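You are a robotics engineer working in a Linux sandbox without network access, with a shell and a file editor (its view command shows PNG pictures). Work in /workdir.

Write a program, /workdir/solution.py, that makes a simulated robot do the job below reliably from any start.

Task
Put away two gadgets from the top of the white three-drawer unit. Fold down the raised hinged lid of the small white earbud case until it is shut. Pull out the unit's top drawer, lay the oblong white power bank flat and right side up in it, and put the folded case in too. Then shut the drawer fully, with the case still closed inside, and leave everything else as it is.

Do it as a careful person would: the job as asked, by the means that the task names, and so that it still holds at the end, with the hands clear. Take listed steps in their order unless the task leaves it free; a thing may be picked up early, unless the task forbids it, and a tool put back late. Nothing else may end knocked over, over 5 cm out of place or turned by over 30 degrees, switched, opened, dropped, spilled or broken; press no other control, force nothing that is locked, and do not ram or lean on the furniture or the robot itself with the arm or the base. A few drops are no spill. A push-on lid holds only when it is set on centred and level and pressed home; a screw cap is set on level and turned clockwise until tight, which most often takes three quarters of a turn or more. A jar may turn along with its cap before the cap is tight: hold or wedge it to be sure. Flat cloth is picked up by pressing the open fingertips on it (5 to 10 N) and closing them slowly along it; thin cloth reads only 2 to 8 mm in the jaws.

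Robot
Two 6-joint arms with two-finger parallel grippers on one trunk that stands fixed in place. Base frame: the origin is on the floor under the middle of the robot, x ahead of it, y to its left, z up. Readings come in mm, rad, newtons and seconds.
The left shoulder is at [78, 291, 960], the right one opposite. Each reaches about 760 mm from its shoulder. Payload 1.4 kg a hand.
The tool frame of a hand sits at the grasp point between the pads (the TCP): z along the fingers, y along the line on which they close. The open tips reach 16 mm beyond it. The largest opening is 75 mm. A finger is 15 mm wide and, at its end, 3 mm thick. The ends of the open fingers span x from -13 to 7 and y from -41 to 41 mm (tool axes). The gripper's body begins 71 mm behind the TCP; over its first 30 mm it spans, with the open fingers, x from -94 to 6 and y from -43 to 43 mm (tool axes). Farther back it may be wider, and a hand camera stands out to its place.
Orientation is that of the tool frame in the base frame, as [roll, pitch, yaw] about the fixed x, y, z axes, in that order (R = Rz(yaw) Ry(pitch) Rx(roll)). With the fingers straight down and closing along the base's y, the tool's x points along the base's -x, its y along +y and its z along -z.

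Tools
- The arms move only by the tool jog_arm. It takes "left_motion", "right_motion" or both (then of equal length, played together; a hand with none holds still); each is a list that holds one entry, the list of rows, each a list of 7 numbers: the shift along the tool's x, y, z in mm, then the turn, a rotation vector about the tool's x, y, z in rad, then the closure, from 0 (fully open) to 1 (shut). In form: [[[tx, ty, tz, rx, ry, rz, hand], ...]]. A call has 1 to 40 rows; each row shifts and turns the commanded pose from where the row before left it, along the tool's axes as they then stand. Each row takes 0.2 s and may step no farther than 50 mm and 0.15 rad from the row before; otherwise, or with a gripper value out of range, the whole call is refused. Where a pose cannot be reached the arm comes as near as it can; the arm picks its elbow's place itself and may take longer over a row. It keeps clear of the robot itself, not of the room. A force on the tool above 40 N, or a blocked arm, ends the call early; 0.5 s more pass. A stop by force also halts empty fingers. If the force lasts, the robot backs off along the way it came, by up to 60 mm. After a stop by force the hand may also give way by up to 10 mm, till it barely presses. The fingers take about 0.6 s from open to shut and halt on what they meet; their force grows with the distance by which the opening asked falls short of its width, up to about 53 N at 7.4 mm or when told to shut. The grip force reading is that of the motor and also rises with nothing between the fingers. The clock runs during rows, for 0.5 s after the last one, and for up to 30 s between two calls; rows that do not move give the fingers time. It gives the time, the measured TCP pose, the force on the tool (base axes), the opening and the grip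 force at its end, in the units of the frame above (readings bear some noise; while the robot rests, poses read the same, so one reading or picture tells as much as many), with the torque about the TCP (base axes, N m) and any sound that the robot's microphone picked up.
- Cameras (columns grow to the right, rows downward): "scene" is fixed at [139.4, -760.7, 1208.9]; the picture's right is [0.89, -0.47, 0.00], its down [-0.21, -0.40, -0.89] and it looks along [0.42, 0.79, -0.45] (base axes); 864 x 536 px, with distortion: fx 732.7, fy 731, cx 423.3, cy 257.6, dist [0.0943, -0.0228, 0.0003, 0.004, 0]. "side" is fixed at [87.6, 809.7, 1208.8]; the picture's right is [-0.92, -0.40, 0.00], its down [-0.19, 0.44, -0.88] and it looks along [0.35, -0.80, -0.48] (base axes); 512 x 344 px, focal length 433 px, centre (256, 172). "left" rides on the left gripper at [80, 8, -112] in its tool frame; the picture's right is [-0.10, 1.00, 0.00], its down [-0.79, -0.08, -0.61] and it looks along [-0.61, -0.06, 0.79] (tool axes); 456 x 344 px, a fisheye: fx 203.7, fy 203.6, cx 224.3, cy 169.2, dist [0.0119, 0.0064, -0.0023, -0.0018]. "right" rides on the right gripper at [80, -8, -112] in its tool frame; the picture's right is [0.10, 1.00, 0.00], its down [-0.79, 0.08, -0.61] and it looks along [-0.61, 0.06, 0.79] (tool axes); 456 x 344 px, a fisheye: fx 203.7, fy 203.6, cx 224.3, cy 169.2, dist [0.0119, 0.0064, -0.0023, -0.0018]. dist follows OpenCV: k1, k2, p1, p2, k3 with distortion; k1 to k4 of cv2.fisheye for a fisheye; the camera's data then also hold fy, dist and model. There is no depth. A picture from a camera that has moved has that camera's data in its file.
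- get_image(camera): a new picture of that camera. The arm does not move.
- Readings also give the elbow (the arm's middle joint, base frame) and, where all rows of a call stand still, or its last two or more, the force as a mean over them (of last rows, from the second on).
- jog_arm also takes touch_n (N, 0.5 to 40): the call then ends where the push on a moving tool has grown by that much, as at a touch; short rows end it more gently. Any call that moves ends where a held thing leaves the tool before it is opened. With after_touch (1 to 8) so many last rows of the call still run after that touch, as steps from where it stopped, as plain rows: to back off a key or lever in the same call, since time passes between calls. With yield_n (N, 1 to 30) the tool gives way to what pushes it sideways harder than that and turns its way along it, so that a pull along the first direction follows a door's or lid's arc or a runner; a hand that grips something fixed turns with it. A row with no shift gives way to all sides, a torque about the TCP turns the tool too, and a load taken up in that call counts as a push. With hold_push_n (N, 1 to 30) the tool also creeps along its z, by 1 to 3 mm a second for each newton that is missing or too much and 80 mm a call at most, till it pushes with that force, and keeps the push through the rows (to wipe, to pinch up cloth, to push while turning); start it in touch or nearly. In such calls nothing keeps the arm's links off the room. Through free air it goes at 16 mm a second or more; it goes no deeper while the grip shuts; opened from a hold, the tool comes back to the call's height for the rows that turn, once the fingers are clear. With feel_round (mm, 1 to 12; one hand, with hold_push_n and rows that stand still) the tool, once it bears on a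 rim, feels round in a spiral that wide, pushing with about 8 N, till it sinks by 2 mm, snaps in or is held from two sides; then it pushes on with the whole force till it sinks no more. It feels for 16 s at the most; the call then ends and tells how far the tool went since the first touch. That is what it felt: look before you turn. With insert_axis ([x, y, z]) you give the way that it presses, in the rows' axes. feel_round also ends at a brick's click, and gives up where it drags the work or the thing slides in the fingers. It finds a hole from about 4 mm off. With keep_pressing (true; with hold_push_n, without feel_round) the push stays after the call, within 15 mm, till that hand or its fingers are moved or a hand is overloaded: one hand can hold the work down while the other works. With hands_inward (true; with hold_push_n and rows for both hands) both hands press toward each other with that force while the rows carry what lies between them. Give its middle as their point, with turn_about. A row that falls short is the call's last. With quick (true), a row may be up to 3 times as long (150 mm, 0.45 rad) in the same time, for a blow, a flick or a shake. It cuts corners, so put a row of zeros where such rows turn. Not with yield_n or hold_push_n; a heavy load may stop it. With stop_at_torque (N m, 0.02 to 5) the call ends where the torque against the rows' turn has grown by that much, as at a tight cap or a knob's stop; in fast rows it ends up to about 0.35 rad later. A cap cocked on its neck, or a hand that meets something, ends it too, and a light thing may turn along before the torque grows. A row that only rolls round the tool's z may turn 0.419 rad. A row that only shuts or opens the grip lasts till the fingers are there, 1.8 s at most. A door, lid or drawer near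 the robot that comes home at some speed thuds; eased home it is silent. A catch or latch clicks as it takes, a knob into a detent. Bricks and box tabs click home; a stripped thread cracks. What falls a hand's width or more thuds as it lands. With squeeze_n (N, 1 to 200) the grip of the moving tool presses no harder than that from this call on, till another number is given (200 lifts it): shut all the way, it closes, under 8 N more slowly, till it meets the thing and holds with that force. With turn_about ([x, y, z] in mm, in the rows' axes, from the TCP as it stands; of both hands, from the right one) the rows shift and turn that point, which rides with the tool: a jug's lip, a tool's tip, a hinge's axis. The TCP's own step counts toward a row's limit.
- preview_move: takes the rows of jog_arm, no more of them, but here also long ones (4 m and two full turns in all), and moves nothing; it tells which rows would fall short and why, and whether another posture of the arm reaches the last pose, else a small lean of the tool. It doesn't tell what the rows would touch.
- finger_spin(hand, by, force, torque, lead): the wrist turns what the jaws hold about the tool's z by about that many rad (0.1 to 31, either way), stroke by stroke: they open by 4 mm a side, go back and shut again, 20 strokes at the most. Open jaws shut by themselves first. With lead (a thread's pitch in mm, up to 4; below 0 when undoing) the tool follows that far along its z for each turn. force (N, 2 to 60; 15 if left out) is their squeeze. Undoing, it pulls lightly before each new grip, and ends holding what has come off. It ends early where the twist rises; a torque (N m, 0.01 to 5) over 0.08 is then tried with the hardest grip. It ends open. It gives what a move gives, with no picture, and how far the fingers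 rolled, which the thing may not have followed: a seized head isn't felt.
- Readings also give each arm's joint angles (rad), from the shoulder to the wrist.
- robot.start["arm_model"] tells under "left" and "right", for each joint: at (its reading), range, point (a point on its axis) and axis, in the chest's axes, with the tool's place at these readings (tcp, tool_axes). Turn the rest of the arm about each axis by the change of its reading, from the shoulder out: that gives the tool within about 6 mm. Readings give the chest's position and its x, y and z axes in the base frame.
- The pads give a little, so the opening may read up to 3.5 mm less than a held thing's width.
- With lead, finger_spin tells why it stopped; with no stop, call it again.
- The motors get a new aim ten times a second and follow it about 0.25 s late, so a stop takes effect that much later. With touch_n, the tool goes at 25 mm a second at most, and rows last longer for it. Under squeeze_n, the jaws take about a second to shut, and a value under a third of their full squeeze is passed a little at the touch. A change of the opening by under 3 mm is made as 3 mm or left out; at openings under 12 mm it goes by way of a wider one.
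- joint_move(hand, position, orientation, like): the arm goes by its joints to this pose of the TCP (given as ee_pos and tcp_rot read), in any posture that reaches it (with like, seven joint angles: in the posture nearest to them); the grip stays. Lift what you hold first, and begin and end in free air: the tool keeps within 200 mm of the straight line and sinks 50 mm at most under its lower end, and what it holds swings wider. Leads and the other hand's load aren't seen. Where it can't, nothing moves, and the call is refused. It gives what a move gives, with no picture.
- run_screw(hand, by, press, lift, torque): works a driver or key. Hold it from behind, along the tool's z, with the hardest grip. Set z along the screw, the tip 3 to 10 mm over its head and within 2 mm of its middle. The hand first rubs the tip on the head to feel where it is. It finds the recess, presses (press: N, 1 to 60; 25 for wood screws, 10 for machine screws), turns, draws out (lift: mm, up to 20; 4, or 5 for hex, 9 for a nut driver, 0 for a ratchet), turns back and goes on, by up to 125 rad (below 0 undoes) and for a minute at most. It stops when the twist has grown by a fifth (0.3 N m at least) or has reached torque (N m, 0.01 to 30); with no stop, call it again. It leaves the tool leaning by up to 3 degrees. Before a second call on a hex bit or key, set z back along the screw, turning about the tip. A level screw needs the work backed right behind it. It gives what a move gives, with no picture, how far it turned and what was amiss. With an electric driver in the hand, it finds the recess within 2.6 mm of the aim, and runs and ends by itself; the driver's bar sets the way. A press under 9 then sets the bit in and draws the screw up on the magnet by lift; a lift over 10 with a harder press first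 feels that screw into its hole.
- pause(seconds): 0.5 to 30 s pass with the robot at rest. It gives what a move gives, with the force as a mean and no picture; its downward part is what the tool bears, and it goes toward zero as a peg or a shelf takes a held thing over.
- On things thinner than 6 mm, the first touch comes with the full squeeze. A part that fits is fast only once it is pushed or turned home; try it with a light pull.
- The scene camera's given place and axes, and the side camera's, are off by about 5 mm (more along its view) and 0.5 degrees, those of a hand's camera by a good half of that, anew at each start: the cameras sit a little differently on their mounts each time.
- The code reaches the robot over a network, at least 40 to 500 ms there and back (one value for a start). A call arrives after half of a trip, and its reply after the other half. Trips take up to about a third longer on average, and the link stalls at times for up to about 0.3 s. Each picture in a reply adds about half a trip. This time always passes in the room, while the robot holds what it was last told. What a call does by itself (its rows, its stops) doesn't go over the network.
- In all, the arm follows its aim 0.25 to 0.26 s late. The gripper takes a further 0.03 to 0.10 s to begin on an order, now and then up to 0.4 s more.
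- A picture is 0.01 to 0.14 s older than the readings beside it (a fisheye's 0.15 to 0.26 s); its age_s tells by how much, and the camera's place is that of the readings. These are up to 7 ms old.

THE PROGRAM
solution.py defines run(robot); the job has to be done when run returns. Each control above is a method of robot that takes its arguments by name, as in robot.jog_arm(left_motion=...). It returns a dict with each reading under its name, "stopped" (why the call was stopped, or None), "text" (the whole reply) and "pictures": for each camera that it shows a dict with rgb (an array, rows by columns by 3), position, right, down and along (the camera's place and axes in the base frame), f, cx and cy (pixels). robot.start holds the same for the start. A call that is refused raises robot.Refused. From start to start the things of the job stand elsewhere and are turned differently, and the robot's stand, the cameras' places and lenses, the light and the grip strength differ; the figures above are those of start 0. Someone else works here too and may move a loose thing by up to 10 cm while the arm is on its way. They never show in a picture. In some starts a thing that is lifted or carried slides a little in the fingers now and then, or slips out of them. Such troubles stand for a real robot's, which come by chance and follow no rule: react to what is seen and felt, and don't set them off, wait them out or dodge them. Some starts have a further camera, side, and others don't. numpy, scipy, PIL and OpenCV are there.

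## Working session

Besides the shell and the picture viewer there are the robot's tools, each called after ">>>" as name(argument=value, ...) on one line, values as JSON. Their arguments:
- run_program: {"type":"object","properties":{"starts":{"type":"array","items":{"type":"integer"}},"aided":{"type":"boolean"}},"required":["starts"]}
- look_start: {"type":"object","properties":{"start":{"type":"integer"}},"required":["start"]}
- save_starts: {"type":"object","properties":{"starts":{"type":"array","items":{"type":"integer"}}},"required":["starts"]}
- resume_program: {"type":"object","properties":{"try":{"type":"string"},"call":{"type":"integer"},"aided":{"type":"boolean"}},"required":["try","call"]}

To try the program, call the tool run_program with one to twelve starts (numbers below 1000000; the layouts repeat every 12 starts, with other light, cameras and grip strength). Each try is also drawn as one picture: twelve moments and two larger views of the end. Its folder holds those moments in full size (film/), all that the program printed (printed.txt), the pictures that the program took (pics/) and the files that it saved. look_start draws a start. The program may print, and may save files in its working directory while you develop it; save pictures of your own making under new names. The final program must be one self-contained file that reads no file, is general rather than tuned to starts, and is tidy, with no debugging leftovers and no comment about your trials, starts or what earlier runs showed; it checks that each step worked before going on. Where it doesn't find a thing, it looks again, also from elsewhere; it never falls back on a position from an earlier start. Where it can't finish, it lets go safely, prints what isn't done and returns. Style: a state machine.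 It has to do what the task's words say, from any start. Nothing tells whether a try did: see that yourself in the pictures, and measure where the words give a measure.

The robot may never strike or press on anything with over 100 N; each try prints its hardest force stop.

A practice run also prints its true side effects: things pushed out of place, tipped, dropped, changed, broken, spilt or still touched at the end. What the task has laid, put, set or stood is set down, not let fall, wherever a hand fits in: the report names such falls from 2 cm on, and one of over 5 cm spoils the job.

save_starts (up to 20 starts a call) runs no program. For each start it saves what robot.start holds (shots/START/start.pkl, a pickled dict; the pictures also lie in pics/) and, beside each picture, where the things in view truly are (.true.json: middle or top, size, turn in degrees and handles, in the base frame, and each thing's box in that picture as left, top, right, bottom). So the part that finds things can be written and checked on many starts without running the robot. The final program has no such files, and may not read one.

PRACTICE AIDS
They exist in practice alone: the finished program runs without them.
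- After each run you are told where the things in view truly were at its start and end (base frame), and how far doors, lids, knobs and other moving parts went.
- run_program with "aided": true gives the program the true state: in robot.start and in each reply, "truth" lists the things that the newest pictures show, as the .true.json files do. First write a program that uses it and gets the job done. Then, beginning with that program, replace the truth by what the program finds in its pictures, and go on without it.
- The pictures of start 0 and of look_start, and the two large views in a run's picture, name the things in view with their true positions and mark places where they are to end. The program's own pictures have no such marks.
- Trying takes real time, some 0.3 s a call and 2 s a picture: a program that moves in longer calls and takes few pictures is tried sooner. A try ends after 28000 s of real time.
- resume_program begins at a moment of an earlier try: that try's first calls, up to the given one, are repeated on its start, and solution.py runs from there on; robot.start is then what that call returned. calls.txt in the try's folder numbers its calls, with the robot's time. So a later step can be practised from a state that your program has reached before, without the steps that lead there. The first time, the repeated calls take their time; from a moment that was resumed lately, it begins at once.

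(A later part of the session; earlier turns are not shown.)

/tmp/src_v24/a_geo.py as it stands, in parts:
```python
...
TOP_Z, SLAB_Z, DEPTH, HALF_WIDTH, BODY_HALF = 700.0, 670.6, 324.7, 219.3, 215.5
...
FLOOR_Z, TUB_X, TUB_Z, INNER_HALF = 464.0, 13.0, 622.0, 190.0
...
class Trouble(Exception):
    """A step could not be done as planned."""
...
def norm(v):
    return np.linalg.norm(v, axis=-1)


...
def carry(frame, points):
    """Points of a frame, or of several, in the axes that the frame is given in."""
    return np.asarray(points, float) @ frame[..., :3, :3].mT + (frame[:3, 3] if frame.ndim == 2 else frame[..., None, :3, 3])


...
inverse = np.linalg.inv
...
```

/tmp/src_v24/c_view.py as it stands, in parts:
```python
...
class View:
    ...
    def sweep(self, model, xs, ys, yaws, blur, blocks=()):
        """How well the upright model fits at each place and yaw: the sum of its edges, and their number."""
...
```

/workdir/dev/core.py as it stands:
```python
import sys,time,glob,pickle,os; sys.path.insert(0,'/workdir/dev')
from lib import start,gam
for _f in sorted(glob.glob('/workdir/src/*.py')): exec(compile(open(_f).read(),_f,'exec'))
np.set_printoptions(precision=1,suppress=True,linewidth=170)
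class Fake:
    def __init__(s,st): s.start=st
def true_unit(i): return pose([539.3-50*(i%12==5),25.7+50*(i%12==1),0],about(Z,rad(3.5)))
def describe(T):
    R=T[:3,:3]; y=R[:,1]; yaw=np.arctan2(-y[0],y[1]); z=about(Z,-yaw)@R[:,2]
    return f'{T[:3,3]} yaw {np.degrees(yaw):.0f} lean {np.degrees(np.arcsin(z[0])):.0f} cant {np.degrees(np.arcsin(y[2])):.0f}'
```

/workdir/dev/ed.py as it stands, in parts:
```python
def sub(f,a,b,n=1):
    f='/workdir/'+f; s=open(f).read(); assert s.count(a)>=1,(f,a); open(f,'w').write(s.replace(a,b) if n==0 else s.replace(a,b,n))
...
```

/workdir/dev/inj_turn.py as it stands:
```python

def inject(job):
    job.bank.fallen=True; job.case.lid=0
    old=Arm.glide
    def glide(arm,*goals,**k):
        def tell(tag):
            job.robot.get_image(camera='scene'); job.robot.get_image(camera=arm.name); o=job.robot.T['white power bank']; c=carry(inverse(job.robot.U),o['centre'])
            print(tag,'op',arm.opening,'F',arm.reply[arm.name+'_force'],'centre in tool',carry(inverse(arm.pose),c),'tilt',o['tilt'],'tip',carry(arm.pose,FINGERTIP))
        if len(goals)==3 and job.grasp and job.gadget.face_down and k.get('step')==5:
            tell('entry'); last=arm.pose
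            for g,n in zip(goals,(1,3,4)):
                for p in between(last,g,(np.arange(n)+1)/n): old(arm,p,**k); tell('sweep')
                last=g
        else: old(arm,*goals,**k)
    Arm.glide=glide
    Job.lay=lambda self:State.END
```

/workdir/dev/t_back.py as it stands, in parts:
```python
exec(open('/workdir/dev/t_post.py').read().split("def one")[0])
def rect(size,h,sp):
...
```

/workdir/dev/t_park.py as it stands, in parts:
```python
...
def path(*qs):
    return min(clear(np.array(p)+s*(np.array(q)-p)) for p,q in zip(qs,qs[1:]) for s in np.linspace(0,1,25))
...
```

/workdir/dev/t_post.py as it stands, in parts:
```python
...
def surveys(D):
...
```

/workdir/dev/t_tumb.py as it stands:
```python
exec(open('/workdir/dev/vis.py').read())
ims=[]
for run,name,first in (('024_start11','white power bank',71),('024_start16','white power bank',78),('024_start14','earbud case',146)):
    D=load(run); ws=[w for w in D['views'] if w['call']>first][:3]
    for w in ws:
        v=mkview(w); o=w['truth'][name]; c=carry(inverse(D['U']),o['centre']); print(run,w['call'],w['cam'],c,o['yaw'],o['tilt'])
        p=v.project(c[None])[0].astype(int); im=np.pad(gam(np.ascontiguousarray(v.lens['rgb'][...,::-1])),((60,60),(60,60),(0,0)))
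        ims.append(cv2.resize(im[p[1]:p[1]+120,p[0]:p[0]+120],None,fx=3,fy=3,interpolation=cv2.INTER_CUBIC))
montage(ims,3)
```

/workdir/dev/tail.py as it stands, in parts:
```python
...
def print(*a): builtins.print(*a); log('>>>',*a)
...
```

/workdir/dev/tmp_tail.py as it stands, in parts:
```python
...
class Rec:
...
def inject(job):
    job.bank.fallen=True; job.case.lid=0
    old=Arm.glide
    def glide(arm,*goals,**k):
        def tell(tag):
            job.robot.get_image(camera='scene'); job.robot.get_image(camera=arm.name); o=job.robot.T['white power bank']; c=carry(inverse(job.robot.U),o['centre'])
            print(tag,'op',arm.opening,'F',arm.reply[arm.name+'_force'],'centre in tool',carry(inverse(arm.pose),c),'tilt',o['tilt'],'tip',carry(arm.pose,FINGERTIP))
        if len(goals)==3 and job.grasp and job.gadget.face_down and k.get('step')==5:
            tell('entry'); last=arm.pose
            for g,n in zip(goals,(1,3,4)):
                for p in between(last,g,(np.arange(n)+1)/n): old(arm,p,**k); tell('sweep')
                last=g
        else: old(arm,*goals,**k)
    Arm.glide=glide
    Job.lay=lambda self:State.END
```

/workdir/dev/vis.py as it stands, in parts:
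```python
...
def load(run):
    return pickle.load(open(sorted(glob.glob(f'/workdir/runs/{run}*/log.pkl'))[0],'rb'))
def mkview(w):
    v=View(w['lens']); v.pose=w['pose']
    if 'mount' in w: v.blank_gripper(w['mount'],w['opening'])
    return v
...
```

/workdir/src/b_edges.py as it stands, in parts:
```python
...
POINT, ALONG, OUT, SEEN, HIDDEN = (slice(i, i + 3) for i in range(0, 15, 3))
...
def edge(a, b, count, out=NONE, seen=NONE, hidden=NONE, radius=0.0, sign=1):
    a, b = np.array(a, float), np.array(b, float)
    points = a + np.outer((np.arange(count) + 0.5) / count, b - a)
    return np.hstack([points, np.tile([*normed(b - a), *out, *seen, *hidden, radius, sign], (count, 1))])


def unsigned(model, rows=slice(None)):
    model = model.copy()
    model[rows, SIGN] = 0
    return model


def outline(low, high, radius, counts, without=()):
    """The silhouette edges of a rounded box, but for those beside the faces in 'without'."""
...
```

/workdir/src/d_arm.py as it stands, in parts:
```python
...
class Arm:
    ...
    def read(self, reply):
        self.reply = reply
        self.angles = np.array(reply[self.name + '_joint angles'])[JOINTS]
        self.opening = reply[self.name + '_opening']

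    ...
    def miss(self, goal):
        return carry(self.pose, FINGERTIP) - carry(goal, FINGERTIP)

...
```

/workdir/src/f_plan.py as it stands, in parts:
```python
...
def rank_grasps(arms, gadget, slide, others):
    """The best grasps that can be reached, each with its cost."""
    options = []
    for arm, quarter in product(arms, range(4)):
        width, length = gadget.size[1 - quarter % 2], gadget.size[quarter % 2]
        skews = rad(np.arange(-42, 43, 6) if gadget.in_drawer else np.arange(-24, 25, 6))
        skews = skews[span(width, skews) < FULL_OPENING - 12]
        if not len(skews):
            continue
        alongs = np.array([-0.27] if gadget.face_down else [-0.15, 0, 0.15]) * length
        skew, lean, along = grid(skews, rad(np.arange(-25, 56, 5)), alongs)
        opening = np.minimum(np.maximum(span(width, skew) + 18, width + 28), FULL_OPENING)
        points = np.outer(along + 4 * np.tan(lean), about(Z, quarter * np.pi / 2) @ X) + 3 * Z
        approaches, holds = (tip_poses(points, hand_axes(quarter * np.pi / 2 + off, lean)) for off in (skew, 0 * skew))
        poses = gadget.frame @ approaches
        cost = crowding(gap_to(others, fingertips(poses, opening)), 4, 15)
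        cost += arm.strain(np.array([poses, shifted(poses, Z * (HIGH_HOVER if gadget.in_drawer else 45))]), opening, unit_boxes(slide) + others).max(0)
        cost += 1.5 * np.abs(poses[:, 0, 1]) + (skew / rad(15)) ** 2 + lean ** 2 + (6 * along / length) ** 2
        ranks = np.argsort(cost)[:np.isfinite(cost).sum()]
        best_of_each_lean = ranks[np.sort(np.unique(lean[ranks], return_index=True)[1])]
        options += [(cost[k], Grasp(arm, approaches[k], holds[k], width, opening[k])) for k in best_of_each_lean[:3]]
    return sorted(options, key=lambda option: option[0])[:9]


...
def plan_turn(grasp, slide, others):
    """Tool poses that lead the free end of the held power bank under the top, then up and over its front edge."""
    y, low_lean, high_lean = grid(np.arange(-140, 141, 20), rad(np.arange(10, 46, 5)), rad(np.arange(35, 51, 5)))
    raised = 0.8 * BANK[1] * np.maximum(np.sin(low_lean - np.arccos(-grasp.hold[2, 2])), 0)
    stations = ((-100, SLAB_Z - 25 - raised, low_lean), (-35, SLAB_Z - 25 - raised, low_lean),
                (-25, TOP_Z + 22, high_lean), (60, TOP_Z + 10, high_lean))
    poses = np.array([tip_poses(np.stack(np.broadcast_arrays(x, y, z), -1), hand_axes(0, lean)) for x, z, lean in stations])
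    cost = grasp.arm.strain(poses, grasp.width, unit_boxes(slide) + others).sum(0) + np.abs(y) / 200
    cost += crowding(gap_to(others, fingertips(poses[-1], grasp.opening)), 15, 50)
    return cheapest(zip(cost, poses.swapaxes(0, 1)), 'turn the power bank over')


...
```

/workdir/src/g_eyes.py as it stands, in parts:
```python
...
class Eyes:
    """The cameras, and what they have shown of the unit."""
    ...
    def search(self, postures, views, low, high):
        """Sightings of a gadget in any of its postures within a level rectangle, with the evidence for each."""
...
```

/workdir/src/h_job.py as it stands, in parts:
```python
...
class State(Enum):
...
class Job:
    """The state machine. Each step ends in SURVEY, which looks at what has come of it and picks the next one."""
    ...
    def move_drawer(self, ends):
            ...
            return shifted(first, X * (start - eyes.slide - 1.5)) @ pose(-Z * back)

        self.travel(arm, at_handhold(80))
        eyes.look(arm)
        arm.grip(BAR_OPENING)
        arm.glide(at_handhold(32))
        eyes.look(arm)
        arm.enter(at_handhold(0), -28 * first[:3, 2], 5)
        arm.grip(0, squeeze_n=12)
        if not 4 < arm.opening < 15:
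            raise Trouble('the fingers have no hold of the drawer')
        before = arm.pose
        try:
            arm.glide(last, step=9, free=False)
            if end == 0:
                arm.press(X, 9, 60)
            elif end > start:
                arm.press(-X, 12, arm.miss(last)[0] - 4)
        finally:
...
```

>>> resume_program(try="024_start11", call=79, aided=true)

```text
start 11: the program ran to its end; ended at 619 s after 223 calls; force stops 0; side effects: earbud case is still touched; earbud case lid is still touched; power bank was dropped, not set down; white power bank was let fall 19 cm into its place; picture: runs/028_start11/film.png
truly, at the start (base frame, mm): earbud case lid middle [619.0, -40.0, 741.0], turned to 100.0 degrees (shut 0.0, open 100.0); white unit top drawer middle [625.0, 31.0, 531.0], slid to 12.0 (shut 0.0, open 240.0); white power bank middle [600.0, 80.0, 707.0], turned -90.0 degrees; white unit top drawer top [688.0, 35.0, 464.0], turned -87.0 degrees; earbud case middle [590.0, -40.0, 709.0], turned -90.0 degrees; microphone cable middle [362.0, -268.0, 1264.0]; microphone arm lower link middle [671.0, -211.0, 990.0], turned to -0.0 degrees (shut -10.0, open 25.0); microphone arm swivel middle [665.0, -209.0, 788.0], turned to 0.0 degrees (shut -50.0, open 35.0)
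truly, at the end (base frame, mm): earbud case lid middle [590.0, -41.0, 721.0], turned to -0.0 degrees (shut 0.0, open 100.0); white unit top drawer middle [423.0, 19.0, 531.0], slid to 214.9 (shut 0.0, open 240.0); white power bank middle [511.0, 170.0, 471.0], turned 101.0 degrees; white unit top drawer top [486.0, 23.0, 464.0], turned -87.0 degrees; earbud case middle [590.0, -41.0, 709.0], turned -91.0 degrees; white gaming headset middle [735.0, -99.0, 783.0], turned -90.0 degrees; microphone arm swivel middle [665.0, -209.0, 788.0], turned to 0.0 degrees (shut -50.0, open 35.0); headset cable middle [768.0, 83.0, 705.0]; microphone cable to the interface middle [772.0, -243.0, 758.0]; audio interface dim key middle [772.0, -307.0, 788.0], slid to -0.0 (shut 0.0, open 2.0); microphone arm lower link middle [671.0, -211.0, 990.0], turned to -0.0 degrees (shut -10.0, open 25.0); audio interface low cut key middle [805.0, -306.0, 796.0], slid to -0.0 (shut 0.0, open 2.0); audio interface mute key middle [773.0, -340.0, 788.0], slid to -0.0 (shut 0.0, open 2.0); audio interface phantom key middle [838.0, -304.0, 803.0], slid to -0.0 (shut 0.0, open 2.0); audio interface mono key middle [806.0, -339.0, 796.0], slid to -0.0 (shut 0.0, open 2.0); audio interface pad middle [840.0, -337.0, 803.0], slid to -0.0 (shut 0.0, open 2.0)
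truly, parts that move: earbud case lid turns from 0 (shut) to 100 (open) degrees: 100 at the start, -0 to 100 on the way, -0 at the end; white unit top drawer slides from 0 (shut) to 240 (open) mm: 12 at the start, 12 to 214.9 on the way, 214.9 at the end; microphone arm lower link turns from -10 (shut) to 25 (open) degrees: -0 at the start, -0 to -0 on the way, -0 at the end; microphone arm swivel turns from -50 (shut) to 35 (open) degrees: 0 at the start, 0 to 0 on the way, 0 at the end; white unit middle drawer slides from 0 (shut) to 240 (open) mm: 0 at the start, 0 to 0 on the way, 0 at the end; white unit bottom drawer slides from 0 (shut) to 240 (open) mm: 0 at the start, 0 to 0 on the way, 0 at the end; audio interface dim key slides from 0 (shut) to 2 (open) mm: -0 at the start, -0 to -0 on the way, -0 at the end; audio interface low cut key slides from 0 (shut) to 2 (open) mm: -0 at the start, -0 to -0 on the way, -0 at the end
PICK: the power bank is not where it was
entry op 34.7 F [-2.1, 1.8, 2.9] centre in tool [-20.8   4.4  22.3] tilt 164 tip [-102.7   38.4  620.1]
sweep op 34.7 F [-6.2, 3.4, 4.4] centre in tool [-18.8   2.6  22. ] tilt 165 tip [-37.8  40.2 620. ]
sweep op 34.7 F [1.6, -3.5, -5.4] centre in tool [-18.2   2.6  22.7] tilt 166 tip [-38.6  43.4 646.3]
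sweep op 34.7 F [1.1, -1.3, -6.4] centre in tool [-11.    0.8  30.1] tilt 168 tip [-44.4  47.6 672.1]
sweep op 34.7 F [-2.7, 1.7, -4.8] centre in tool [ 3.8  1.  36.8] tilt 136 tip [-41.2  47.2 706.6]
sweep op 34.7 F [-6.7, 3.5, 0.3] centre in tool [ 8.4 -0.6 36.1] tilt 125 tip [-24.8  47.  703.6]
sweep op 34.7 F [-8.8, 2.2, 0.8] centre in tool [14.1  0.4 36.1] tilt 114 tip [-10.3  47.1 696.4]
sweep op 34.7 F [-13.4, 2.8, 4.1] centre in tool [15.3  0.3 36.2] tilt 110 tip [ -6.9  48.5 691. ]
sweep op 34.7 F [-17.2, 2.2, 7.8] centre in tool [16.1 -1.3 34.9] tilt 106 tip [ -7.   49.8 691.1]
PICK: the power bank is not where it was
PICK: the power bank is not where it was
entry op 34.7 F [-2.0, 0.7, 0.6] centre in tool [-11.7   3.9  25.9] tilt 175 tip [-101.2   40.1  642.3]
sweep op 34.7 F [-3.0, 0.8, 0.7] centre in tool [-12.4   3.1  25.7] tilt 175 tip [-39.5  41.  641.7]
sweep op 34.7 F [3.1, -2.1, -6.1] centre in tool [-9.6  2.2 26.5] tilt 174 tip [-36.7  40.8 666.1]
sweep op 34.7 F [1.7, -3.8, -6.7] centre in tool [-4.1  1.8 30.1] tilt 157 tip [-42.7  44.7 681.7]
sweep op 34.7 F [2.6, -2.0, -5.8] centre in tool [ 4.1  0.6 32.5] tilt 136 tip [-41.7  47.9 706.1]
sweep op 34.7 F [-3.9, 0.4, -0.7] centre in tool [ 9.   1.5 32.6] tilt 124 tip [-24.5  45.2 703.7]
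sweep op 34.7 F [-5.8, 1.8, 0.9] centre in tool [14.2  1.1 31.5] tilt 112 tip [-10.1  46.7 696.4]
sweep op 34.7 F [-13.3, 1.9, 4.0] centre in tool [14.8 -0.3 30.9] tilt 109 tip [ -7.1  48.5 692.2]
sweep op 34.7 F [-12.0, -2.3, 7.1] centre in tool [16.8 -1.  30.2] tilt 104 tip [ -6.5  49.8 692. ]
Not done: setting the power bank down. It has fallen into the drawer where no hand fits in.
```

```bash
cd /workdir; cat > /tmp/e5.py <<'E'
import sys; sys.path.insert(0,'/workdir/dev')
from ed import *
sub('src/f_plan.py','''(-25, TOP_Z + 22, high_lean), (60, TOP_Z + 10, high_lean))''','''(-28, TOP_Z + 42, low_lean), (35, TOP_Z + 40, high_lean), (70, TOP_Z + 8, high_lean))''')
sub('src/h_job.py','''squeeze_n=12)
        arm.glide(*sweep, step=5, free=False)
''','''squeeze_n=5)
        arm.glide(*sweep, step=5, free=False)
        if norm(arm.miss(sweep[-1])) > 18:
            raise Trouble('the hand has not come over the edge of the top')
''')
sub('dev/inj_turn.py','len(goals)==3','len(goals)==4'); sub('dev/inj_turn.py','(1,3,4)','(1,3,3,2)')
sub('dev/inj_turn.py',"Job.lay=lambda self:State.END","Job.lay=lambda self:State.END\n    Job.draw_near=Job.lay")
E
python3 /tmp/e5.py; cat dev/tail.py dev/inj_turn.py > dev/tmp_tail.py; dev/build.sh tmp_tail; grep -n "TURN_OVER\|PICK\|>>>\|gripped\|bank\|look" runs/028_start11/log.txt | head -36 | cut -c1-140
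```

```text
1616 solution.py
5: look#11 right share 0.79 n 94 d [-2.6 -7.   0.3] [ 1.1  1.9 -1.6] slide 213.6 true 214.4
6:   seen bank 19/8 [-122.9   24.4  463.6] -45 0 down true [-121.    23.1  464. ] -46 180 
8:PICK #12 t=181.4
10: look#18 left share 0.96 n 96 d [-6.3 10.9 -2. ] [ 0.2  2.8 -4.6] slide 213.2 true 214.4
11: look#21 left share 0.75 n 67 d [5.1 1.9 0.1] [ 0.3 -0.4 -0.5] slide 212.8 true 214.4
12: look#24 left share 1.00 n 2 d [0. 0. 0.] [-0.  0. -0.] slide 212.8 true 214.4
13:   seen bank 11/1 [-122.8   20.9  464.6] -46 0 down true [-121.    23.1  464. ] -46 180 
14: look#28 left share 0.00 n 0 d [0. 0. 0.] [ 0. -0.  0.] slide 212.8 true 214.4
15:   UNSEEN bank 3/0 [-122.8   20.3  464.1] -46 0 down true [-121.    23.1  464. ] -46 180 
16:>>> PICK: the power bank is not where it was
19: look#35 left share 0.96 n 99 d [-0.7 -2.2 -0.8] [-0.   0.1  0.4] slide 212.8 true 214.8
20:   seen bank 19/4 [-122.6   23.4  463.5] -45 0 down true [-122.    23.2  464. ] -46 180 
23: look#39 left share 0.78 n 73 d [-2.  -0.6  0.1] [0.2 0.1 0.3] slide 212.8 true 214.8
25:PICK #40 t=253.1
27: look#43 left share 0.73 n 66 d [ 0.8 -1.5 -0.1] [-0.2 -0.2 -0.5] slide 212.8 true 214.8
28: look#46 left share 1.00 n 2 d [0. 0. 0.] [-0.  0.  0.] slide 212.8 true 214.8
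29:   seen bank 11/2 [-119.9   20.   464.1] -46 0 down true [-122.    23.2  464. ] -46 180 
30: look#50 left share 0.00 n 0 d [0. 0. 0.] [-0.  0. -0.] slide 212.8 true 214.8
31:   UNSEEN bank 2/0 [-120.5   19.8  463.6] -47 0 down true [-122.    23.2  464. ] -46 180 
33:  gripped #52 t=278.9 [-104.3   33.2  466.5] F [-1.7, 0.8, 2.6] op 34.6 q3 1.06
34:TURN_OVER #52 t=278.9
36: look#56 left share 0.79 n 90 d [-0.6  1.4  0.8] [-0.   0.3  0.3] slide 212.8 true 214.8
38: look#59 left share 0.93 n 40 d [ 1.9 -1.3  0.1] [ 0.1 -0.2  0.1] slide 212.7 true 214.8
40:  gripped #60 t=296.4 [-102.7   38.4  620.1] F [-2.1, 1.8, 2.9] op 34.7 q3 1.90
41:>>> entry op 34.7 F [-2.1, 1.8, 2.9] centre in tool [-20.8   4.4  22.3] tilt 164 tip [-102.7   38.4  620.1]
42:>>> sweep op 34.7 F [-6.2, 3.4, 4.4] centre in tool [-18.8   2.6  22. ] tilt 165 tip [-37.8  40.2 620. ]
43:>>> sweep op 34.7 F [1.6, -3.5, -5.4] centre in tool [-18.2   2.6  22.7] tilt 166 tip [-38.6  43.4 646.3]
44:>>> sweep op 34.7 F [1.1, -1.3, -6.4] centre in tool [-11.    0.8  30.1] tilt 168 tip [-44.4  47.6 672.1]
45:>>> sweep op 34.7 F [-2.7, 1.7, -4.8] centre in tool [ 3.8  1.  36.8] tilt 136 tip [-41.2  47.2 706.6]
46:>>> sweep op 34.7 F [-6.7, 3.5, 0.3] centre in tool [ 8.4 -0.6 36.1] tilt 125 tip [-24.8  47.  703.6]
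47:>>> sweep op 34.7 F [-8.8, 2.2, 0.8] centre in tool [14.1  0.4 36.1] tilt 114 tip [-10.3  47.1 696.4]
48:>>> sweep op 34.7 F [-13.4, 2.8, 4.1] centre in tool [15.3  0.3 36.2] tilt 110 tip [ -6.9  48.5 691. ]
49:>>> sweep op 34.7 F [-17.2, 2.2, 7.8] centre in tool [16.1 -1.3 34.9] tilt 106 tip [ -7.   49.8 691.1]
53: look#96 left share 0.88 n 107 d [-0.5  0.8 -0.8] [-0.3 -0.  -0.4] slide 213.1 true 214.6
54:   UNSEEN bank 0/0 [  9.8  17.8 700.1] -1 0 true [-95.9 137.8 464. ] -8 180 
55:   seen bank 18/3 [-96.5 138.1 464. ] 173 0 down true [-95.9 137.8 464. ] -8 180 
```

>>> resume_program(try="024_start11", call=79, aided=true)

```text
start 11: the program ran to its end; ended at 441 s after 132 calls; force stops 0; side effects: power bank tipped; power bank was dropped, not set down; white power bank was let fall 8 cm into its place; picture: runs/029_start11/film.png
truly, at the start (base frame, mm): earbud case lid middle [619.0, -40.0, 741.0], turned to 100.0 degrees (shut 0.0, open 100.0); white unit top drawer middle [625.0, 31.0, 531.0], slid to 12.0 (shut 0.0, open 240.0); white power bank middle [600.0, 80.0, 707.0], turned -90.0 degrees; white unit top drawer top [688.0, 35.0, 464.0], turned -87.0 degrees; earbud case middle [590.0, -40.0, 709.0], turned -90.0 degrees; microphone cable middle [362.0, -268.0, 1264.0]; microphone arm lower link middle [671.0, -211.0, 990.0], turned to -0.0 degrees (shut -10.0, open 25.0); microphone arm swivel middle [665.0, -209.0, 788.0], turned to 0.0 degrees (shut -50.0, open 35.0)
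truly, at the end (base frame, mm): earbud case lid middle [590.0, -41.0, 721.0], turned to -0.0 degrees (shut 0.0, open 100.0); white unit top drawer middle [422.0, 19.0, 531.0], slid to 215.5 (shut 0.0, open 240.0); white power bank middle [441.0, 100.0, 481.0], turned 79.0 degrees; white unit top drawer top [485.0, 23.0, 464.0], turned -87.0 degrees; earbud case middle [590.0, -41.0, 709.0], turned -90.0 degrees; microphone cable middle [362.0, -268.0, 1264.0]; microphone arm swivel middle [665.0, -209.0, 788.0], turned to 0.0 degrees (shut -50.0, open 35.0); microphone arm lower link middle [671.0, -211.0, 990.0], turned to -0.0 degrees (shut -10.0, open 25.0); headphone plug middle [734.0, -426.0, 765.0], turned -88.0 degrees
truly, parts that move: earbud case lid turns from 0 (shut) to 100 (open) degrees: 100 at the start, -0 to 100 on the way, -0 at the end; white unit top drawer slides from 0 (shut) to 240 (open) mm: 12 at the start, 12 to 215.6 on the way, 215.5 at the end; microphone arm lower link turns from -10 (shut) to 25 (open) degrees: -0 at the start, -0 to -0 on the way, -0 at the end; microphone arm swivel turns from -50 (shut) to 35 (open) degrees: 0 at the start, 0 to 0 on the way, 0 at the end; white unit middle drawer slides from 0 (shut) to 240 (open) mm: 0 at the start, 0 to 0 on the way, 0 at the end; white unit bottom drawer slides from 0 (shut) to 240 (open) mm: 0 at the start, 0 to 0 on the way, 0 at the end; audio interface dim key slides from 0 (shut) to 2 (open) mm: -0 at the start, -0 to -0 on the way, -0 at the end; audio interface low cut key slides from 0 (shut) to 2 (open) mm: -0 at the start, -0 to -0 on the way, -0 at the end
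PICK: the power bank is not where it was
TURN_OVER: the left arm was stopped: stopped in row 10 (left hand): the held thing left the tool; the commanded pose is now the measured one
SURVEY: the power bank is nowhere to be seen
SURVEY: the power bank is nowhere to be seen
Not done: laying the power bank in the drawer, laying the earbud case in the drawer, shutting the drawer fully.
```

```bash
cd /workdir; sed -n '25,45p' runs/029_start11/log.txt | cut -c1-220; python3 - <<'E'
exec(open('/workdir/dev/vis.py').read())
D=load('029_start11')
for i,(n,k,r) in enumerate(D['log'][48:60],49):
    o=[o for o in r.get('truth',[]) if o['name']=='white power bank']
    print(i,n,len(k.get('left_motion',[[]])[0]),r.get('left_ee_pos'),r.get('left_opening'),r.get('left_force'),o and (carry(inverse(D['U']),o[0]['centre']),o[0]['tilt'],o[0]['yaw']))
E
```

```text
PICK #40 t=250.6
  plan left [-107.6   39.   483.1] yaw -123 lean 15 cant -0 -> [-107.6   39.   483.1] yaw -123 lean 15 cant -0
 look#43 left share 0.77 n 66 d [ 0.5 -1.7 -0.1] [-0.1 -0.3 -0.6] slide 213.5 true 215.6
 look#46 left share 1.00 n 2 d [0. 0. 0.] [-0.  0. -0.] slide 213.5 true 215.6
   seen bank 11/3 [-121.2   21.   463.6] -46 0 down true [-122.    23.2  464. ] -46 180 
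 look#50 left share 0.00 n 0 d [0.7 0.5 0. ] [-0.1 -0.  -0.1] slide 213.5 true 215.6
   UNSEEN bank 4/0 [-121.7   19.6  464.1] -46 0 down true [-122.    23.2  464. ] -46 180 
  entered #51 t=273.4 miss [ 0.7 -0.9  0.3] F [-4.0, 2.3, 3.7] op 64.6 q3 1.07
  gripped #52 t=275.7 [-107.1   36.   464.6] F [-3.7, 1.5, 4.2] op 34.6 q3 1.06
TURN_OVER #52 t=275.7
  turn [-105.9   40.   637.7] yaw -0 lean 35 cant 0 [-40.9  40.  637.7] yaw -0 lean 35 cant 0 [-33.9  40.  757.4] yaw -0 lean 35 cant 0 [ 29.1  40.  755.4] yaw -0 lean 35 cant 0 [ 64.1  40.  723.4] yaw -0 lean 35 cant 0
   !! 53 278.5 None stopped in row 10 (left hand): the held thing left the tool; the commanded pose is now the measured one
>>> TURN_OVER: the left arm was stopped: stopped in row 10 (left hand): the held thing left the tool; the commanded pose is now the measured one
RECOVER #53 t=278.5
SURVEY #57 t=285.0
 look#60 left share 0.92 n 107 d [ 0.1 -0.1  0. ] [-0.1  0.1 -0. ] slide 213.9 true 215.5
   UNSEEN bank 0/0 [-149.5   29.7  463.8] 0 0 true [-93.5  79.6 474. ] 166 90 
   UNSEEN bank 4/3 [265.8  37.5 700. ] 14 0 true [-93.5  79.6 474. ] 166 90 
 look#64 left share 0.75 n 73 d [-0.8 -0.  -0.7] [0.1 0.1 0.3] slide 213.9 true 215.5
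   UNSEEN bank 0/0 [-149.4   29.9  463.9] 1 0 true [-93.5  79.6 474. ] 166 90 
   UNSEEN bank 5/4 [264.4  38.  700.2] 18 0 true [-93.5  79.6 474. ] 166 90 
49 pause 0 [433.3, 42.9, 520.6] 64.6 [-1.6, 2.4, 2.5] (array([-122. ,   23.2,  471. ]), 180, -132.0)
50 get_image 0 None None None (array([-122. ,   23.2,  471. ]), 180, -132.0)
51 jog_arm 8 [432.3, 45.1, 487.4] 64.6 [-4.0, 2.3, 3.7] (array([-122. ,   23.2,  471. ]), 180, -132.0)
52 jog_arm 2 [430.7, 45.4, 485.6] 34.6 [-3.7, 1.5, 4.2] (array([-121. ,   22.1,  471. ]), 180, -123.0)
53 jog_arm 19 [427.4, 50.0, 648.0] 9.4 [-0.8, 0.1, -0.7] (array([-93.5,  79.6, 481. ]), 90, 79.0)
54 jog_arm 2 [427.0, 50.0, 647.9] 0.0 [-0.9, 1.0, 1.0] (array([-93.5,  79.6, 481. ]), 90, 79.0)
55 jog_arm 2 [426.7, 50.1, 648.0] 23.9 [-1.3, 1.3, 0.4] (array([-93.5,  79.6, 481. ]), 90, 79.0)
56 jog_arm 11 [427.4, 52.3, 801.9] 23.9 [-0.7, 0.3, -2.1] (array([-93.5,  79.6, 481. ]), 90, 79.0)
57 jog_arm 2 [427.4, 52.3, 802.1] 74.9 [0.9, 0.2, -2.6] (array([-93.5,  79.6, 481. ]), 90, 79.0)
58 jog_arm 17 [408.7, 59.2, 862.7] 74.9 [1.7, -0.6, -0.9] (array([-93.5,  79.6, 481. ]), 90, 79.0)
59 pause 0 [408.7, 59.2, 862.8] 74.9 [1.6, -1.6, -1.5] (array([-93.5,  79.6, 481. ]), 90, 79.0)
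60 get_image 0 None None None (array([-93.5,  79.6, 481. ]), 90, 79.0)
```

```bash
cd /workdir; for d in runs/0*; do n=$(grep -c "left the tool\|slipped out" $d/printed.txt 2>/dev/null); [ "${n:-0}" -gt 0 ] && [ -f $d/log.txt ] && { inj=$(grep -c INJECT $d/log.txt); [ $inj -eq 0 -o $(grep -c "left the tool" $d/printed.txt) -gt 0 ] && echo "$d inj=$inj: $(grep -o "^LAY\|^TURN_OVER\|stopped in row [0-9]* (.*): the held\|has slipped" $d/log.txt | uniq | sed 's/stopped in row/SLIP/; s/(.*//' | tr '\n' ' ')"; }; done; ls runs | grep -c .; ls -d runs/*start11 runs/*start30 runs/*start31
```

```text
runs/009_start11 inj=0: LAY SLIP 8  LAY 
runs/010_start13 inj=0: LAY SLIP 7  LAY 
runs/017_start25 inj=0: LAY SLIP 8  LAY 
runs/017_start30 inj=0: LAY SLIP 11  LAY SLIP 16  
runs/017_start31 inj=0: LAY SLIP 7  LAY 
runs/024_start11 inj=0: LAY SLIP 9  
runs/025_start61 inj=0: LAY SLIP 11  LAY 
runs/027_start11 inj=0: TURN_OVER SLIP 5  TURN_OVER SLIP 7  
runs/029_start11 inj=0: TURN_OVER SLIP 10  
103
runs/009_start11
runs/017_start30
runs/017_start31
runs/019_start30
runs/024_start11
runs/026_start11
runs/027_start11
runs/028_start11
runs/029_start11
```

>>> resume_program(try="024_start16", call=87, aided=true)

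```text
start 16: the program ran to its end; ended at 318 s after 91 calls; force stops 0; side effects: power bank is still touched; picture: runs/030_start16/film.png
truly, at the start (base frame, mm): earbud case lid middle [619.0, -40.0, 741.0], turned to 100.0 degrees (shut 0.0, open 100.0); white unit top drawer middle [625.0, 31.0, 531.0], slid to 12.0 (shut 0.0, open 240.0); white power bank middle [600.0, 80.0, 707.0], turned -90.0 degrees; white unit top drawer top [688.0, 35.0, 464.0], turned -87.0 degrees; earbud case middle [590.0, -40.0, 709.0], turned -90.0 degrees; microphone arm lower link middle [671.0, -211.0, 990.0], turned to -0.0 degrees (shut -10.0, open 25.0); microphone arm swivel middle [665.0, -209.0, 788.0], turned to 0.0 degrees (shut -50.0, open 35.0); microphone cable middle [362.0, -268.0, 1264.0]; white gaming headset middle [735.0, -99.0, 783.0], turned -90.0 degrees; microphone cable to the interface middle [772.0, -243.0, 758.0]
truly, at the end (base frame, mm): earbud case lid middle [590.0, -39.0, 721.0], turned to -0.0 degrees (shut 0.0, open 100.0); white unit top drawer middle [425.0, 19.0, 531.0], slid to 212.5 (shut 0.0, open 240.0); white power bank middle [562.0, 66.0, 707.0], turned -178.0 degrees; white unit top drawer top [488.0, 23.0, 464.0], turned -87.0 degrees; earbud case middle [590.0, -39.0, 709.0], turned -90.0 degrees; headset cable middle [768.0, 83.0, 705.0]; white gaming headset middle [735.0, -99.0, 783.0], turned -90.0 degrees; microphone arm swivel middle [665.0, -209.0, 788.0], turned to 0.0 degrees (shut -50.0, open 35.0); microphone cable to the interface middle [772.0, -243.0, 758.0]; microphone cable middle [362.0, -268.0, 1264.0]; microphone arm lower link middle [671.0, -211.0, 990.0], turned to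 -0.0 degrees (shut -10.0, open 25.0); white unit middle drawer middle [637.0, 32.0, 323.0], slid to 0.0 (shut 0.0, open 240.0); headphone plug middle [734.0, -426.0, 765.0], turned -88.0 degrees
truly, parts that move: earbud case lid turns from 0 (shut) to 100 (open) degrees: 100 at the start, -0 to 100 on the way, -0 at the end; white unit top drawer slides from 0 (shut) to 240 (open) mm: 12 at the start, 12 to 214.3 on the way, 212.5 at the end; microphone arm lower link turns from -10 (shut) to 25 (open) degrees: -0 at the start, -0 to -0 on the way, -0 at the end; microphone arm swivel turns from -50 (shut) to 35 (open) degrees: 0 at the start, 0 to 0 on the way, 0 at the end; audio interface monitor knob turns from 0 (shut) to 270 (open) degrees: 180 at the start, 180 to 180 on the way, 180 at the end; audio interface gain knob turns from 0 (shut) to 270 (open) degrees: 0 at the start, 0 to 0 on the way, 0 at the end; white unit middle drawer slides from 0 (shut) to 240 (open) mm: 0 at the start, 0 to 0 on the way, 0 at the end; white unit bottom drawer slides from 0 (shut) to 240 (open) mm: 0 at the start, 0 to 0 on the way, 0 at the end
entry op 35.0 F [0.9, -1.0, -0.8] centre in tool [-16.9   0.8  30.9] tilt 174 tip [-101.5   41.7  642.6]
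sweep op 35.0 F [-2.0, 1.1, 0.9] centre in tool [-15.5  -1.2  30.1] tilt 175 tip [-37.9  41.  644.4]
sweep op 35.0 F [3.5, -3.1, -4.7] centre in tool [-13.6  -0.6  31.2] tilt 173 tip [-40.7  44.5 668. ]
sweep op 34.7 F [-1.3, 0.6, -3.3] centre in tool [-2.3 -0.7 38. ] tilt 143 tip [-43.5  47.9 696.2]
sweep op 34.7 F [-0.7, 0.5, -3.0] centre in tool [ 8.  -1.6 38.9] tilt 126 tip [-39.5  45.9 729.5]
sweep op 34.7 F [-6.5, 1.6, 0.2] centre in tool [16.4 -0.5 38.1] tilt 110 tip [-22.   42.2 731.3]
sweep op 34.7 F [-1.7, 1.2, -1.2] centre in tool [23.6 -1.6 33.8] tilt 94 tip [ -2.3  43.6 729.4]
sweep op 35.0 F [-1.1, -1.4, -0.1] centre in tool [34.2 -0.9 24.4] tilt 71 tip [ 15.9  43.3 727.8]
sweep op 34.7 F [-7.8, 3.2, 2.8] centre in tool [40.4 -0.6  3. ] tilt 37 tip [ 41.8  40.8 720. ]
sweep op 34.7 F [-7.9, 3.6, 1.8] centre in tool [ 35.9  -1.2 -12.8] tilt 15 tip [ 66.7  39.2 708.2]
```

```bash
cd /workdir; sed -i 's/\[-0.27\] if gadget.face_down/[-0.2] if gadget.face_down/' src/f_plan.py; cat > dev/t_edgeon.py <<'E'
exec(open('/workdir/dev/t_post.py').read().split("def one")[0])
class G(Gadget):
    def edges(s,lid): return s.M
def rect(size,h,sp):
    rows=[]
    for k,s in product((0,1),(-1,1)):
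        middle,half=s*EYE[k]*size[k]/2+Z*h,EYE[1-k]*(size[1-k]/2-3)
        rows.append(edge(middle-half,middle+half,int(size[1-k]/sp),s*EYE[k],Z,sign=1))
    return np.vstack(rows)
def sil(size,r=4): return outline(size*(-.5,-.5,0),size*(.5,.5,1),r,(size/5).astype(int)*(size>15))
def one(job):
    run,ws,name,size,U=job; e=Eyes(None,[]); e.slide=ws[0]['slide']; V=[mkview(w) for w in ws]
    c=carry(inverse(U),ws[-1]['truth'][name]['centre']); out=[]
    top=rect(size[:2]-2.5,size[2]-1.3,5); S=sil(size); low=S[S[:,POINT][:,2]<size[2]-5]
    for n,M in (('top',top),('sil',S),('both',np.vstack([top,low])),('both-u',np.vstack([top,unsigned(low)]))):
        g=G('x',size); g.M=M; m=size[:2].min()/2-2
        Ss=e.search([g],V,(TUB_X-e.slide+m,-INNER_HALF+m,FLOOR_Z),(20,INNER_HALF-m,FLOOR_Z))
        t=max([ev for ev,s in Ss if norm(s.frame[:2,3]-c[:2])<8],default=0); f=max([ev for ev,s in Ss if norm(s.frame[:2,3]-c[:2])>=20],default=0)
        out.append(f'{n} {t:3.0f}/{f:2.0f}')
    return f'{run} {ws[0]["call"]} n{len(ws)} '+'  '.join(out)
jobs=[]
for run,first,name,size in (('029_start11',58,'white power bank',np.array([14.,85,35])),('024_start14',146,'earbud case',np.array([22.,46,60])),('024_start15',80,'white power bank',np.array([14.,35,85]))):
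    D=load(run)
    jobs+=[(run,ws,name,size,D['U']) for ws in [ws for ws in surveys(D) if ws[0]['call']>=first][:4]]
from multiprocessing import Pool
for r in Pool(2).imap(one,jobs): print(r)
E
OMP_NUM_THREADS=1 python3 dev/t_edgeon.py; sed -i "s/for run,name,first in .*/for run,name,first in (('029_start11','white power bank',58),('029_start11','white power bank',66),('024_start15','white power bank',95)):/" dev/t_tumb.py; python3 dev/t_tumb.py >/dev/null
```

```text
multiprocessing.pool.RemoteTraceback: 
"""
Traceback (most recent call last):
  File "/workdir/dev/t_edgeon.py", line 17, in one
    Ss=e.search([g],V,(TUB_X-e.slide+m,-INNER_HALF+m,FLOOR_Z),(20,INNER_HALF-m,FLOOR_Z))
  File "/workdir/src/g_eyes.py", line 125, in search
    sightings.append(self.fit_gadget(guess, views, (4, 4, 1.5, 0.005, 0.005, 0.1), (4, 3, 3, 2, 2)))
                     ~~~~~~~~~~~~~~~^^^^^^^^^^^^^^^^^^^^^^^^^^^^^^^^^^^^^^^^^^^^^^^^^^^^^^^^^^^^^^^
  File "/workdir/src/g_eyes.py", line 104, in fit_gadget
    fit = fit_edges(views, scene, np.r_[np.zeros(6), gadget.lid, np.zeros(2 * len(views))],
  File "/workdir/src/c_view.py", line 166, in fit_edges
    scenes = [scene(prior + root @ (state + 1e-3 * step)) for step in (0 * state, *np.eye(len(state)))]
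              ~~~~~^^^^^^^^^^^^^^^^^^^^^^^^^^^^^^^^^^^^^^
  File "/workdir/src/g_eyes.py", line 102, in scene
    return placed(gadget.edges(gadget.lid and value[6]), gadget.frame @ nudge(value)), cameras
                  ~~~~~~~~~~~~^^^^^^^^^^^^^^^^^^^^^^^^^
  File "/workdir/dev/t_edgeon.py", line 3, in edges
    def edges(s,lid): return s.M
                             ^^^
AttributeError: 'G' object has no attribute 'M'
"""

The above exception was the direct cause of the following exception:

Traceback (most recent call last):
  File "/workdir/dev/t_edgeon.py", line 26, in <module>
    for r in Pool(2).imap(one,jobs): print(r)
             ~~~~~~~~~~~~^^^^^^^^^^
AttributeError: 'G' object has no attribute 'M'
Traceback (most recent call last):
  File "/workdir/dev/t_tumb.py", line 8, in <module>
    ims.append(cv2.resize(im[p[1]:p[1]+120,p[0]:p[0]+120],None,fx=3,fy=3,interpolation=cv2.INTER_CUBIC))
               ~~~~~~~~~~^^^^^^^^^^^^^^^^^^^^^^^^^^^^^^^^^^^^^^^^^^^^^^^^^^^^^^^^^^^^^^^^^^^^^^^^^^^^^^
cv2.error: OpenCV(4.12.0) /io/opencv/modules/imgproc/src/resize.cpp:4208: error: (-215:Assertion failed) !ssize.empty() in function 'resize'
```

View /workdir/view/a.png

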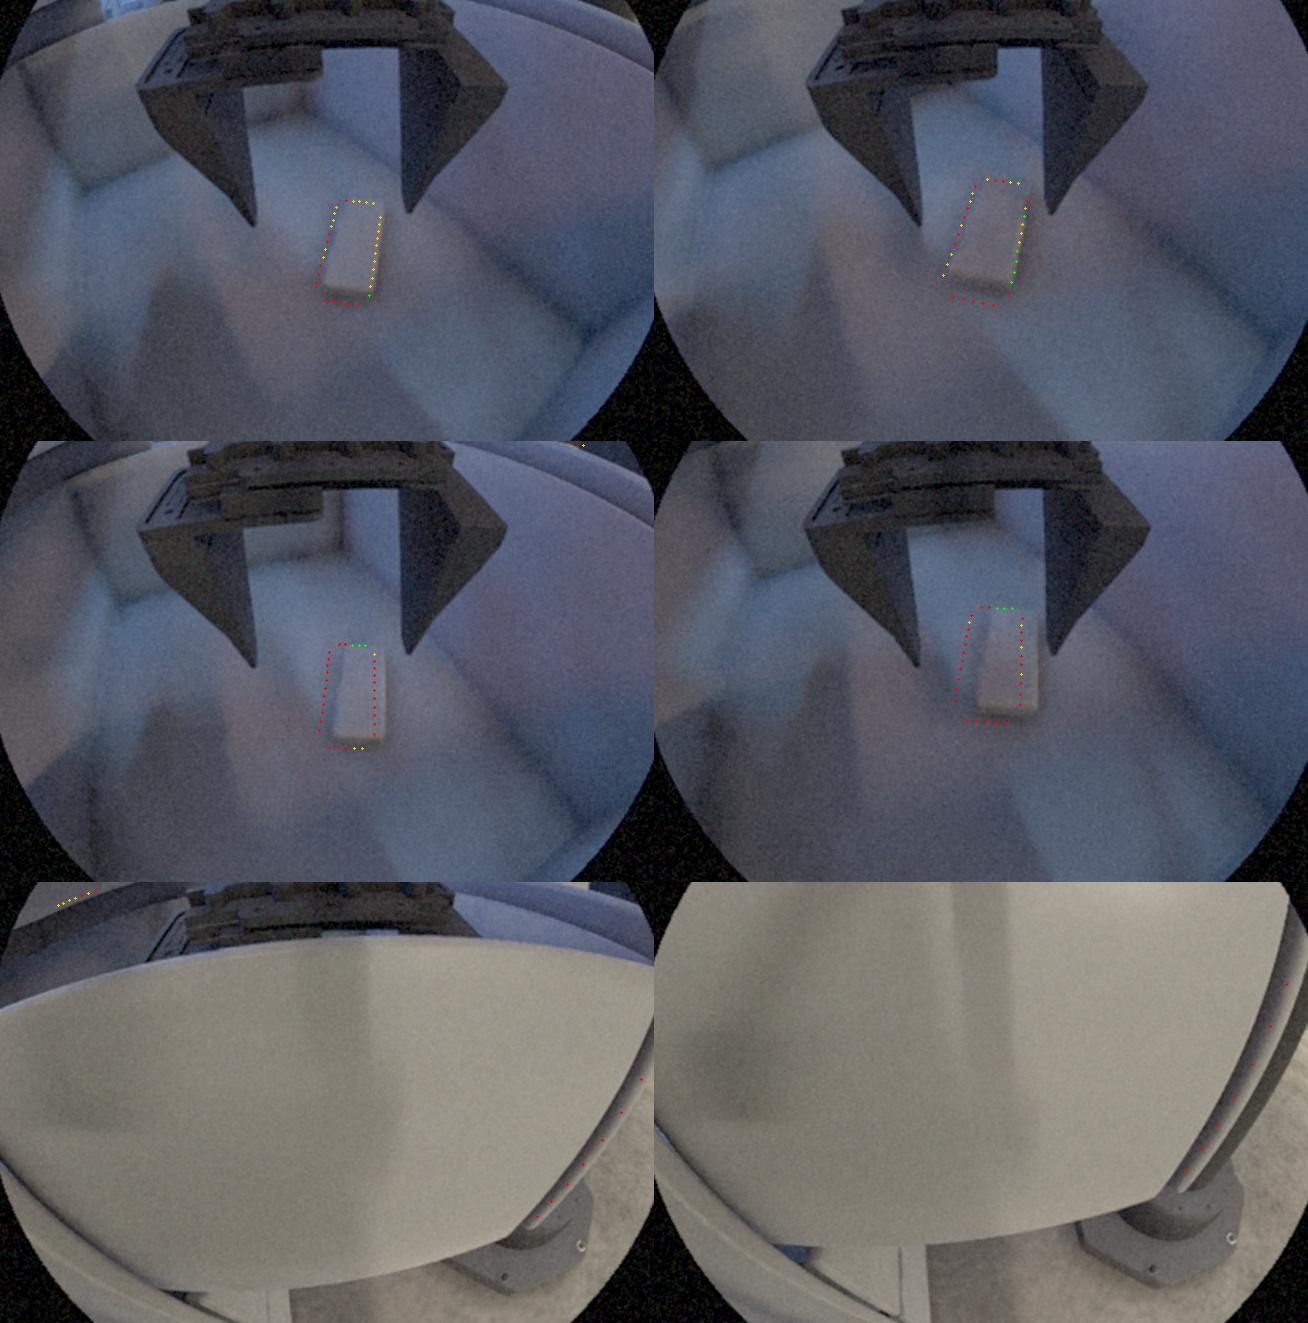

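```bash
cd /workdir; sed -i "s/g=G('x',size); g.M=M;/g=G('x',size); G.M=M;/" dev/t_edgeon.py; OMP_NUM_THREADS=1 python3 dev/t_edgeon.py; sed -i "s/p=v.project(c\[None\])\[0\].astype(int);/p=np.clip(v.project(c[None])[0].astype(int),0,np.array(v.grey.shape[::-1]));/; s/fx=3,fy=3/fx=2,fy=2/; s/montage(ims,3)/montage(ims,5)/; s/\[:3\]$/[:5]/" dev/t_tumb.py; python3 dev/t_tumb.py >/dev/null
```

```text
029_start11 60 n2 top  25/ 4  sil   5/ 0  both   8/ 2  both-u  23/ 1
029_start11 64 n2 top   9/ 1  sil   0/ 0  both   4/ 2  both-u   6/ 2
029_start11 68 n2 top  26/ 0  sil   3/ 0  both   9/ 0  both-u  10/ 0
029_start11 72 n2 top  25/ 5  sil   6/ 0  both  14/ 0  both-u  18/ 0
024_start14 152 n3 top   0/ 5  sil  16/ 8  both  12/ 0  both-u   0/10
024_start14 157 n3 top   0/ 6  sil   0/ 7  both   0/ 5  both-u   0/ 9
024_start14 162 n3 top   0/ 4  sil  20/ 5  both  15/10  both-u  17/ 9
024_start14 167 n3 top   0/ 6  sil   0/10  both  10/ 8  both-u   0/ 5
024_start15 89 n3 top   0/ 6  sil   0/ 4  both   0/ 9  both-u   0/ 1
024_start15 94 n3 top   0/ 5  sil   0/ 9  both   0/ 9  both-u   0/10
024_start15 99 n3 top   0/ 6  sil   0/ 4  both   0/ 2  both-u   0/ 2
024_start15 104 n3 top   0/ 6  sil  19/ 0  both  21/ 2  both-u   0/ 7
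```

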